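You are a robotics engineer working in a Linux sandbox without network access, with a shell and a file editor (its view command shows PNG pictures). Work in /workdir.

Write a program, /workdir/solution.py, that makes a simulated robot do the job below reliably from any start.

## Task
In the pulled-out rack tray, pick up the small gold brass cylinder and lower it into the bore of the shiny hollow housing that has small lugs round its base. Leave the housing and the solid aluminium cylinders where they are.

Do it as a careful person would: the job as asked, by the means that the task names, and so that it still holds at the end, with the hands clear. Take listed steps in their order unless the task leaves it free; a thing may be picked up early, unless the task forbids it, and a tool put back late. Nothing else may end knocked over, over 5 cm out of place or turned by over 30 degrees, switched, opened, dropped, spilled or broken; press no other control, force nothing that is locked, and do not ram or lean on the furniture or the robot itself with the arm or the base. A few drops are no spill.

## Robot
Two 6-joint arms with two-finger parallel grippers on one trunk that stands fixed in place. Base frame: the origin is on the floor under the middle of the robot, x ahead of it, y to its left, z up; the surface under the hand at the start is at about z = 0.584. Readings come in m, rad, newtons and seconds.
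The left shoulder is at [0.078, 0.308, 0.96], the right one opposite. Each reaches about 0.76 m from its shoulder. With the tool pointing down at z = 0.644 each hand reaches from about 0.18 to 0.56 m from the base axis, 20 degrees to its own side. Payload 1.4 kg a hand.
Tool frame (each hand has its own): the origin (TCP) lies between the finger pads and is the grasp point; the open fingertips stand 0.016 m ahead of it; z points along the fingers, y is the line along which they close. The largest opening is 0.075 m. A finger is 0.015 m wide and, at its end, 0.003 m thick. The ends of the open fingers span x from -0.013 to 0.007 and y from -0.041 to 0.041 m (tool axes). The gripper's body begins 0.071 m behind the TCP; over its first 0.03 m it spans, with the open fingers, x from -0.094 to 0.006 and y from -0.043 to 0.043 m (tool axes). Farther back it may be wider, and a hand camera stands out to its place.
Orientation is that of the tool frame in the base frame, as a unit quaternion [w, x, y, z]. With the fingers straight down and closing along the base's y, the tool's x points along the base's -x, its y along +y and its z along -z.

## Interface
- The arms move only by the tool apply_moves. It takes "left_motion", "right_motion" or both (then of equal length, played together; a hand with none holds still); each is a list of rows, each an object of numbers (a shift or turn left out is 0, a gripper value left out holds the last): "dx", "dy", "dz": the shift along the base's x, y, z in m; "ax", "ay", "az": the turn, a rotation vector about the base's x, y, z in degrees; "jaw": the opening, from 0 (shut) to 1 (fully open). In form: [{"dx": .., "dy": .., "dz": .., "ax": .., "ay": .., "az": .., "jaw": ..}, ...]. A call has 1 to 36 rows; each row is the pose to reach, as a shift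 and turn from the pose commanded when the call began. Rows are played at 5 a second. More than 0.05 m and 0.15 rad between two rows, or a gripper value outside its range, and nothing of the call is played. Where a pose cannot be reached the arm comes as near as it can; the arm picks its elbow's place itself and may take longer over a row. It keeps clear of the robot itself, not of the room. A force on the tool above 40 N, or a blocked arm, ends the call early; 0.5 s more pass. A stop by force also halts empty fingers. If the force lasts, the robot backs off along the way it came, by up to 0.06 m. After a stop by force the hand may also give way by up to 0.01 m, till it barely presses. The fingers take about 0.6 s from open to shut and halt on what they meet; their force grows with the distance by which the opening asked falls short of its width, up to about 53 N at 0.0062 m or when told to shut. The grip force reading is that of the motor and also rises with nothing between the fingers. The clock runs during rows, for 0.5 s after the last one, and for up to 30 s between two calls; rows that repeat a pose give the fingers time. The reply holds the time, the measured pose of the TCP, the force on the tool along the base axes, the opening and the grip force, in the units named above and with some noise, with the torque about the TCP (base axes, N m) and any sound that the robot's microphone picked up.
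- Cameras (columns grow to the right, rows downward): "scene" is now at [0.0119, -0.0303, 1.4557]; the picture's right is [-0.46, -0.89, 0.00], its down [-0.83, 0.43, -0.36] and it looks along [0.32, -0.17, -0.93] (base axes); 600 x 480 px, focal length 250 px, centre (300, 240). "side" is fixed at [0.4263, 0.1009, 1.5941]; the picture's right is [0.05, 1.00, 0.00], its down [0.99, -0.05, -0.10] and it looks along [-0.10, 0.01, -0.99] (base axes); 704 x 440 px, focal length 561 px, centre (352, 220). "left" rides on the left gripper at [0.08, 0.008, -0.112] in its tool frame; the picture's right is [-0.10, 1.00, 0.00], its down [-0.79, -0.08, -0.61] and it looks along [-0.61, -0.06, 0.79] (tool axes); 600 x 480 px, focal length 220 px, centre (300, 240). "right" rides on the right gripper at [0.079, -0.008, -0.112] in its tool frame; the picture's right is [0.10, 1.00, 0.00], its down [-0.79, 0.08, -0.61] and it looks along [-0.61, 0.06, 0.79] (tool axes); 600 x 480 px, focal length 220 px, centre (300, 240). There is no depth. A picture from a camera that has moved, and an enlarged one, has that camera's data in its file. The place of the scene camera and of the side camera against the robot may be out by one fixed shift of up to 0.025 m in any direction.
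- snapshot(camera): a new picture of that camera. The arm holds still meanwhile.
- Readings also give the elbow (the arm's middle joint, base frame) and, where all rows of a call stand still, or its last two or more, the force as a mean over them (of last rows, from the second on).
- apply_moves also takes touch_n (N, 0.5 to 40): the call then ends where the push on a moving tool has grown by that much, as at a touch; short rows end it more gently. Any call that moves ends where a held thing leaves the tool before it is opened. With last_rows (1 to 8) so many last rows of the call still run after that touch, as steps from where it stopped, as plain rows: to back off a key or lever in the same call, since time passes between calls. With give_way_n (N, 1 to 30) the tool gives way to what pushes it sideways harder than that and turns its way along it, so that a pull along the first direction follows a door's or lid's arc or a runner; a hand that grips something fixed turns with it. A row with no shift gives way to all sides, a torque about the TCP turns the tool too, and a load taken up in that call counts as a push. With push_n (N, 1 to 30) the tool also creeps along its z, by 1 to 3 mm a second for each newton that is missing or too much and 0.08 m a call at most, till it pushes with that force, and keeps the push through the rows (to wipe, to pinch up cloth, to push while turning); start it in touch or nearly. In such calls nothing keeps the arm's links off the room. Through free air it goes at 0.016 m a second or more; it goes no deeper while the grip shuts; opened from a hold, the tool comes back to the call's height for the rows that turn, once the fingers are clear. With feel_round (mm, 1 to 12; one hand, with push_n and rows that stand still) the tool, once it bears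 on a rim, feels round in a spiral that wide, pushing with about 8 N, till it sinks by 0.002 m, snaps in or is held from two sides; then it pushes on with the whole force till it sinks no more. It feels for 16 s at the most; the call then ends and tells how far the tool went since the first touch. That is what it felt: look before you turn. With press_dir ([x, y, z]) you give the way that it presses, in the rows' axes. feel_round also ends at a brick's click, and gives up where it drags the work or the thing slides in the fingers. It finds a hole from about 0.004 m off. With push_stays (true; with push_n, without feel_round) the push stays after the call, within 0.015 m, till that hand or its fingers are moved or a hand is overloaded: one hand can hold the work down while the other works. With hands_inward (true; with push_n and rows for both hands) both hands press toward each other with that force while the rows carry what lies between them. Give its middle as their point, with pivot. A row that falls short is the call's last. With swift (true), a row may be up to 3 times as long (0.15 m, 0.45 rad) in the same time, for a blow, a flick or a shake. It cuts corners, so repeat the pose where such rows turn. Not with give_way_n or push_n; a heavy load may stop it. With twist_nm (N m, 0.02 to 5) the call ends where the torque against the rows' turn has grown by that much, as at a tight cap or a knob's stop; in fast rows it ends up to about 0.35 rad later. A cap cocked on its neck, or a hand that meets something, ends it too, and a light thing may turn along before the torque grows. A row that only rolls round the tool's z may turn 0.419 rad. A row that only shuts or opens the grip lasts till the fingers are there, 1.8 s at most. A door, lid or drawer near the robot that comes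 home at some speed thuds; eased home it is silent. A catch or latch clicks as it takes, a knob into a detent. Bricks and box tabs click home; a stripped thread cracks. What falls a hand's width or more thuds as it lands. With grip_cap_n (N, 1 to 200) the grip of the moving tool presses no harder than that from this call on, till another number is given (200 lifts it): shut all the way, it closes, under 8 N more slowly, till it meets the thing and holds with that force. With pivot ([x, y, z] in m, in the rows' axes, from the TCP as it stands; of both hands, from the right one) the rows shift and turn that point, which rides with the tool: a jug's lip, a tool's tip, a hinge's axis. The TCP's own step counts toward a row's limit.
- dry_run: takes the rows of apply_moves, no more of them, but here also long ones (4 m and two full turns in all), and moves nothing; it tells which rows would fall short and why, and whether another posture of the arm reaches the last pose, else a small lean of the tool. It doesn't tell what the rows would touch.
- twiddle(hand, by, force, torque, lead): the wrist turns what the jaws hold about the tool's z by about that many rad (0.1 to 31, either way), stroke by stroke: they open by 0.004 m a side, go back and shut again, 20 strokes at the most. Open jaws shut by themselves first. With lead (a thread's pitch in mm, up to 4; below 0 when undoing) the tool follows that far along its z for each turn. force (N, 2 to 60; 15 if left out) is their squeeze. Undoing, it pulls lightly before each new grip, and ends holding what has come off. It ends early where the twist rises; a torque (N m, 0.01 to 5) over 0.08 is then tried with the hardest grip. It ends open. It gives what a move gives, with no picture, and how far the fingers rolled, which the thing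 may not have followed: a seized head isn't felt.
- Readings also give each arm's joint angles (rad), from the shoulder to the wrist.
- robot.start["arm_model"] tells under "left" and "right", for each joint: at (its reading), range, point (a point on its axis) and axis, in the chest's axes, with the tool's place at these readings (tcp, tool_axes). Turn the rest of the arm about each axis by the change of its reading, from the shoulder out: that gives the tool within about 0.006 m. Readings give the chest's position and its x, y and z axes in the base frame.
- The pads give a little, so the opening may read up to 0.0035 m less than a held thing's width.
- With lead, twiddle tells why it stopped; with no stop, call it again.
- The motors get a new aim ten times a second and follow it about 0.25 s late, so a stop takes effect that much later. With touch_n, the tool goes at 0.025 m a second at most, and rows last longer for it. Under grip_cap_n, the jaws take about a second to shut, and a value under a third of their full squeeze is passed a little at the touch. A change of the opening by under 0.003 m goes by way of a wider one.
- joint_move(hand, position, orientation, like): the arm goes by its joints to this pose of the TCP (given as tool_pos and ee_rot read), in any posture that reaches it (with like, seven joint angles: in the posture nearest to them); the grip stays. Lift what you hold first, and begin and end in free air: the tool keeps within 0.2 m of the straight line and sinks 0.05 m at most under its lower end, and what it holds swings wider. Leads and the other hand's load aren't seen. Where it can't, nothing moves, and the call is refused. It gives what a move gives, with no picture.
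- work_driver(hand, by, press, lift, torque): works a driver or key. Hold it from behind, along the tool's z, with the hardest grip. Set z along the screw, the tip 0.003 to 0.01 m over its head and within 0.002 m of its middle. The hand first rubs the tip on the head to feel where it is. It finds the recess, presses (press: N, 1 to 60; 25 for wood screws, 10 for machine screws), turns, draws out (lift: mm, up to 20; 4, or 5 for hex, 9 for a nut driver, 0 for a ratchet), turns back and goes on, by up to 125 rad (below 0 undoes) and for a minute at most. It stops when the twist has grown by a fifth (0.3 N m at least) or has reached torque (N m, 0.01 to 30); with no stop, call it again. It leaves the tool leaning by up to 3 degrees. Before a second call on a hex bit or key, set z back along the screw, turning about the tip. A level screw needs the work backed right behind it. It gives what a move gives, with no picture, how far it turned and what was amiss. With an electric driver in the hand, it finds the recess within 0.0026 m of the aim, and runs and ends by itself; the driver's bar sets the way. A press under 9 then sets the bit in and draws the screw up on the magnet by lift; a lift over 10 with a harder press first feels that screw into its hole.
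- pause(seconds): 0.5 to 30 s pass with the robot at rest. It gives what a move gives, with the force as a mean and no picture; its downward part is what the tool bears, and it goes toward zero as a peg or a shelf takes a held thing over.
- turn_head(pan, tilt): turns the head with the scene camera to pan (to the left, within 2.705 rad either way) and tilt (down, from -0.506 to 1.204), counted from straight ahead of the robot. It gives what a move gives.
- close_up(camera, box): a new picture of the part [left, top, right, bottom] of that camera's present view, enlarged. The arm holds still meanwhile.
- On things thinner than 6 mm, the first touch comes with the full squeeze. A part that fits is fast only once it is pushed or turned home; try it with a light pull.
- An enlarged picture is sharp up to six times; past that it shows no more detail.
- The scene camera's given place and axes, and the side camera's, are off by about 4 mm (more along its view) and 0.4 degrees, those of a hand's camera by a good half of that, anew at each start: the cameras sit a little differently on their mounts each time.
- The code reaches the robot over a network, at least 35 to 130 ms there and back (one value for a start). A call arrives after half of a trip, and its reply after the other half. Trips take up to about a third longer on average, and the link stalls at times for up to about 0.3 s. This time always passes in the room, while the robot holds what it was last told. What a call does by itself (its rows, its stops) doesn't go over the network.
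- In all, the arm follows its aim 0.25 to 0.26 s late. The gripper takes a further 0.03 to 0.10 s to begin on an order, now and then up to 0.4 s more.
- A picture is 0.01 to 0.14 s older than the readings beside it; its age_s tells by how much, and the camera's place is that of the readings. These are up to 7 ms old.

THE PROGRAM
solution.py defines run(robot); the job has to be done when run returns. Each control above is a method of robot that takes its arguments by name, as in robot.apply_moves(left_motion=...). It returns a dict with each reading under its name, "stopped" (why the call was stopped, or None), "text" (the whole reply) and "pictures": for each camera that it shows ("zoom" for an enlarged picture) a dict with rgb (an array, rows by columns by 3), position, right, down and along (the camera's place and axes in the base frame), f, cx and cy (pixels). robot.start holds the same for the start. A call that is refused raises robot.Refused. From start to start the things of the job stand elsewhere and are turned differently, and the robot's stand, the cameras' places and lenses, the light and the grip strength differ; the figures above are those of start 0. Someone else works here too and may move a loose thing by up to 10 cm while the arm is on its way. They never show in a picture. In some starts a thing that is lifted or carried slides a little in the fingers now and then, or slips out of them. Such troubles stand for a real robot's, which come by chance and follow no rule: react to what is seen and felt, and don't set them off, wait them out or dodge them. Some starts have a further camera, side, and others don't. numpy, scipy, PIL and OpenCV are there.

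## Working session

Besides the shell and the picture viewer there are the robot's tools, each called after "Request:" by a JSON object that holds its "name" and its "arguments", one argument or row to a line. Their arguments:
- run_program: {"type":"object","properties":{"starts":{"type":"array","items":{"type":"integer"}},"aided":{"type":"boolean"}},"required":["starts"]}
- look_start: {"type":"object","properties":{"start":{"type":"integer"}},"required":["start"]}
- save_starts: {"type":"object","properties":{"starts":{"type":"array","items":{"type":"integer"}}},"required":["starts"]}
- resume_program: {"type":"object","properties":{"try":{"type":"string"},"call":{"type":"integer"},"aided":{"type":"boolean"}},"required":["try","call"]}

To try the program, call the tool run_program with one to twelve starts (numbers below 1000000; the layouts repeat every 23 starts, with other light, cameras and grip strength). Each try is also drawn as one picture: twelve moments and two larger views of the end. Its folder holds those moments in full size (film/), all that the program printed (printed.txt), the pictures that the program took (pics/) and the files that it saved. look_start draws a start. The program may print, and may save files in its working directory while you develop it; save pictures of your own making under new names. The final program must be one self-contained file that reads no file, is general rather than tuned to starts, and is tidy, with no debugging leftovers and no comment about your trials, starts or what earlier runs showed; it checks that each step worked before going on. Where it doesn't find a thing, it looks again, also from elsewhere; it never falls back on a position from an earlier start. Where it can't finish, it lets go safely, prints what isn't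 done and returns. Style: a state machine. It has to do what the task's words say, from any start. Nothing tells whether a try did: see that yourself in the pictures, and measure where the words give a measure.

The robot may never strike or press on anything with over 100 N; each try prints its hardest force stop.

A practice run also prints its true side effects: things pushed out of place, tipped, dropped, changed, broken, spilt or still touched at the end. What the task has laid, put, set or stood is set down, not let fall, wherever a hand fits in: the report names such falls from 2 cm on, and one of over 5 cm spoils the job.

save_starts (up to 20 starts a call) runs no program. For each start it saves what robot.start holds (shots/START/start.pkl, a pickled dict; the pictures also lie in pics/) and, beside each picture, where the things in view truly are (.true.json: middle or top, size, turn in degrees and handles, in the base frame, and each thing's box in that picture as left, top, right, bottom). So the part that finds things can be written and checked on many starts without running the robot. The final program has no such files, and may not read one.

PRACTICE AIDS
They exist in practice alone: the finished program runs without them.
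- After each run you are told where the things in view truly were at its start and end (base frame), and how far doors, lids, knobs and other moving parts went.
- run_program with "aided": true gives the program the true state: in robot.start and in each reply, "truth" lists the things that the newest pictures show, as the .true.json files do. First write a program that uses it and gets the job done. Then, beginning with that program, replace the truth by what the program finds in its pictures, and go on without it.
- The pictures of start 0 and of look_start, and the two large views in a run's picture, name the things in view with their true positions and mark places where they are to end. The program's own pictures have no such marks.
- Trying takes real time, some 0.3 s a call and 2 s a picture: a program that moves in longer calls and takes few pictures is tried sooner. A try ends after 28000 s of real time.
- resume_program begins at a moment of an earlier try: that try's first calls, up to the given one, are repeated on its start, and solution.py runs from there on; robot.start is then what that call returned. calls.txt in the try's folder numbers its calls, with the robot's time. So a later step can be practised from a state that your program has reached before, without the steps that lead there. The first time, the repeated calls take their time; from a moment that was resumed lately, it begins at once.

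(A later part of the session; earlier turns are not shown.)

View /workdir/v/slips.png

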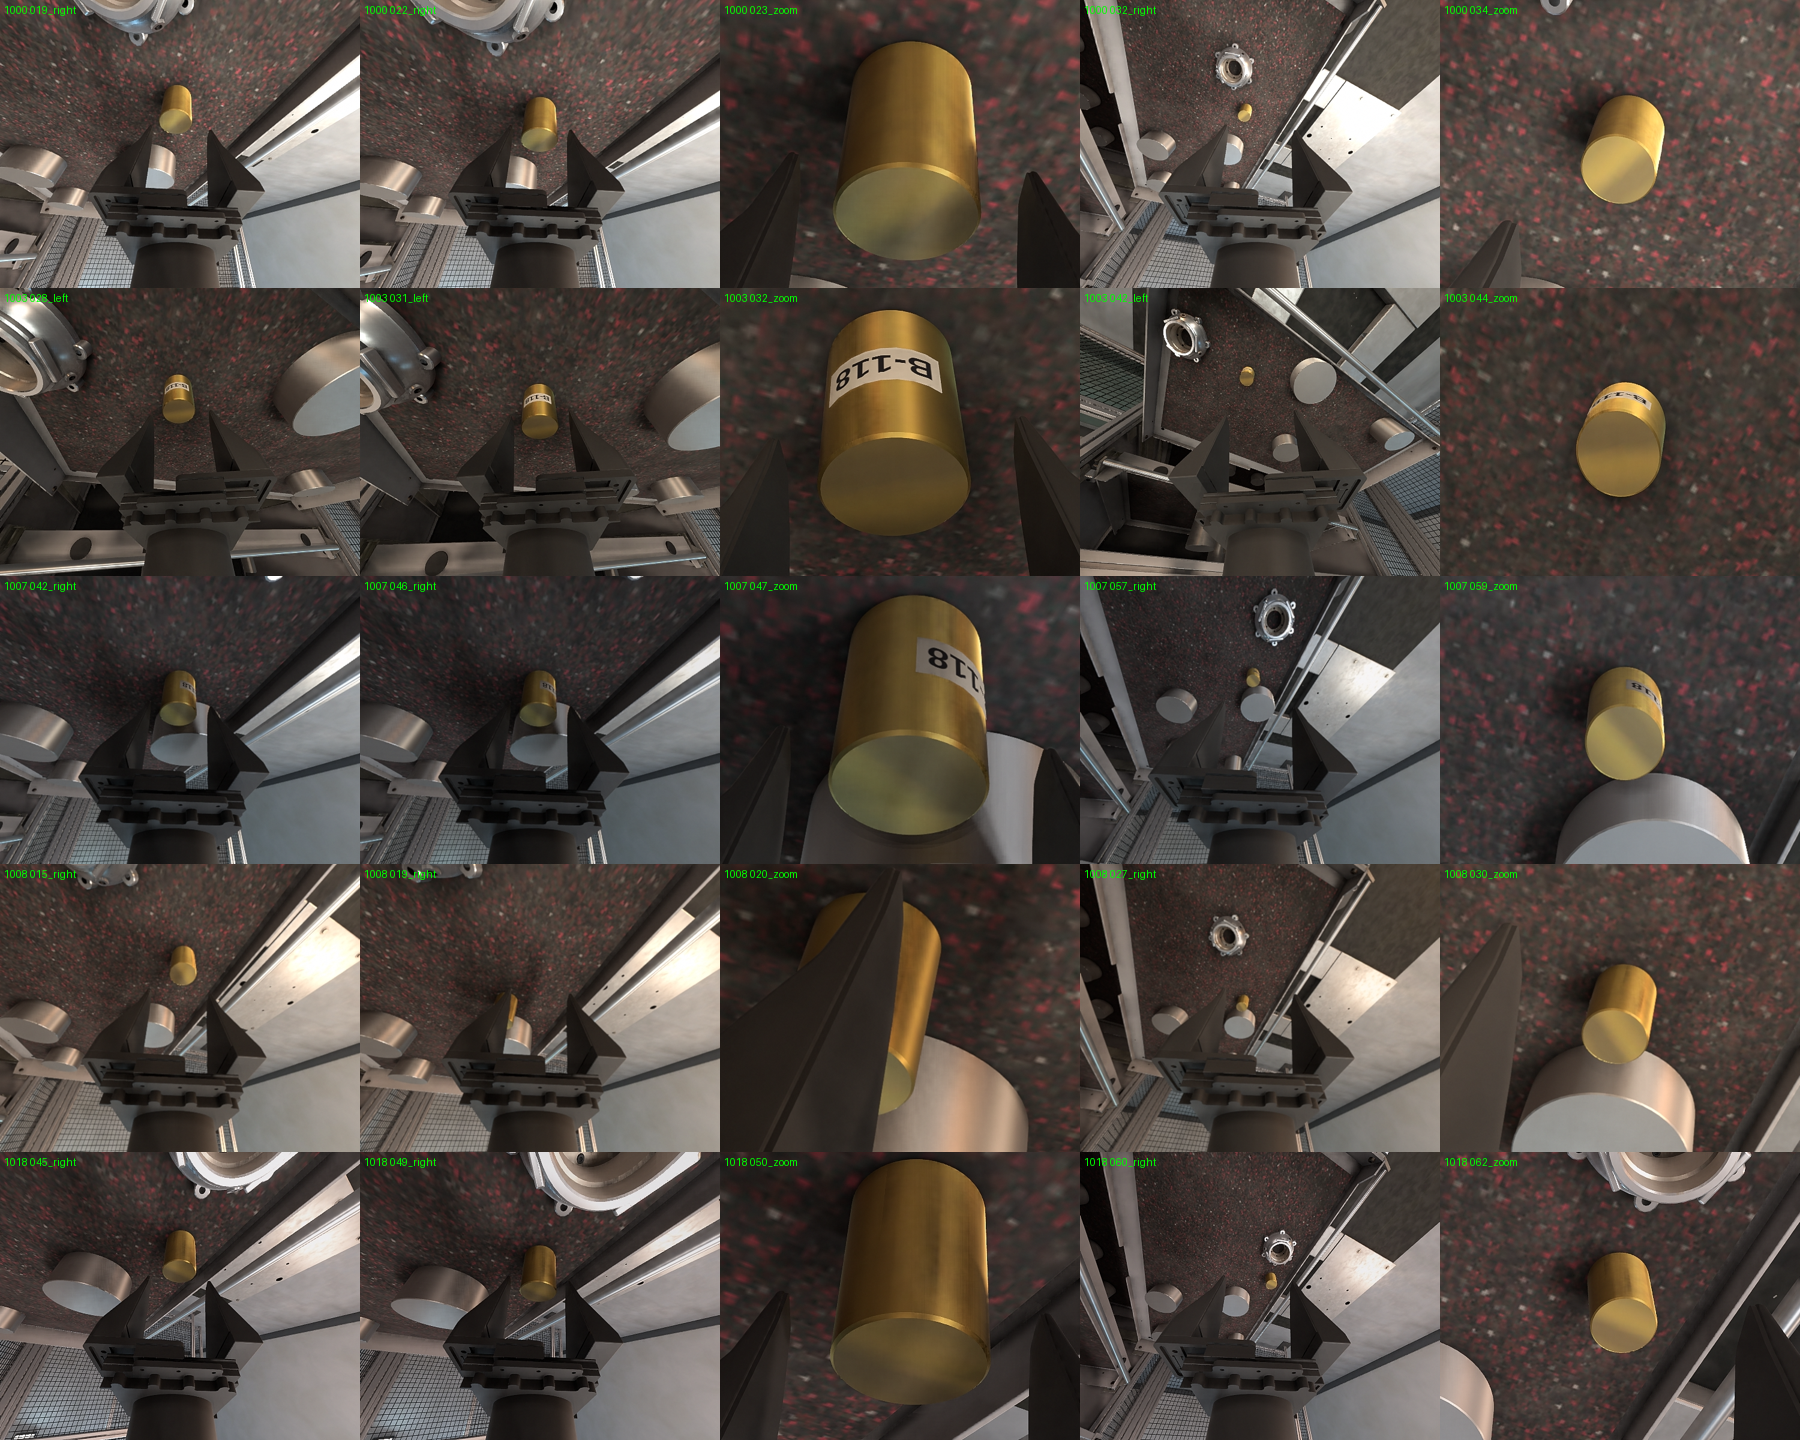

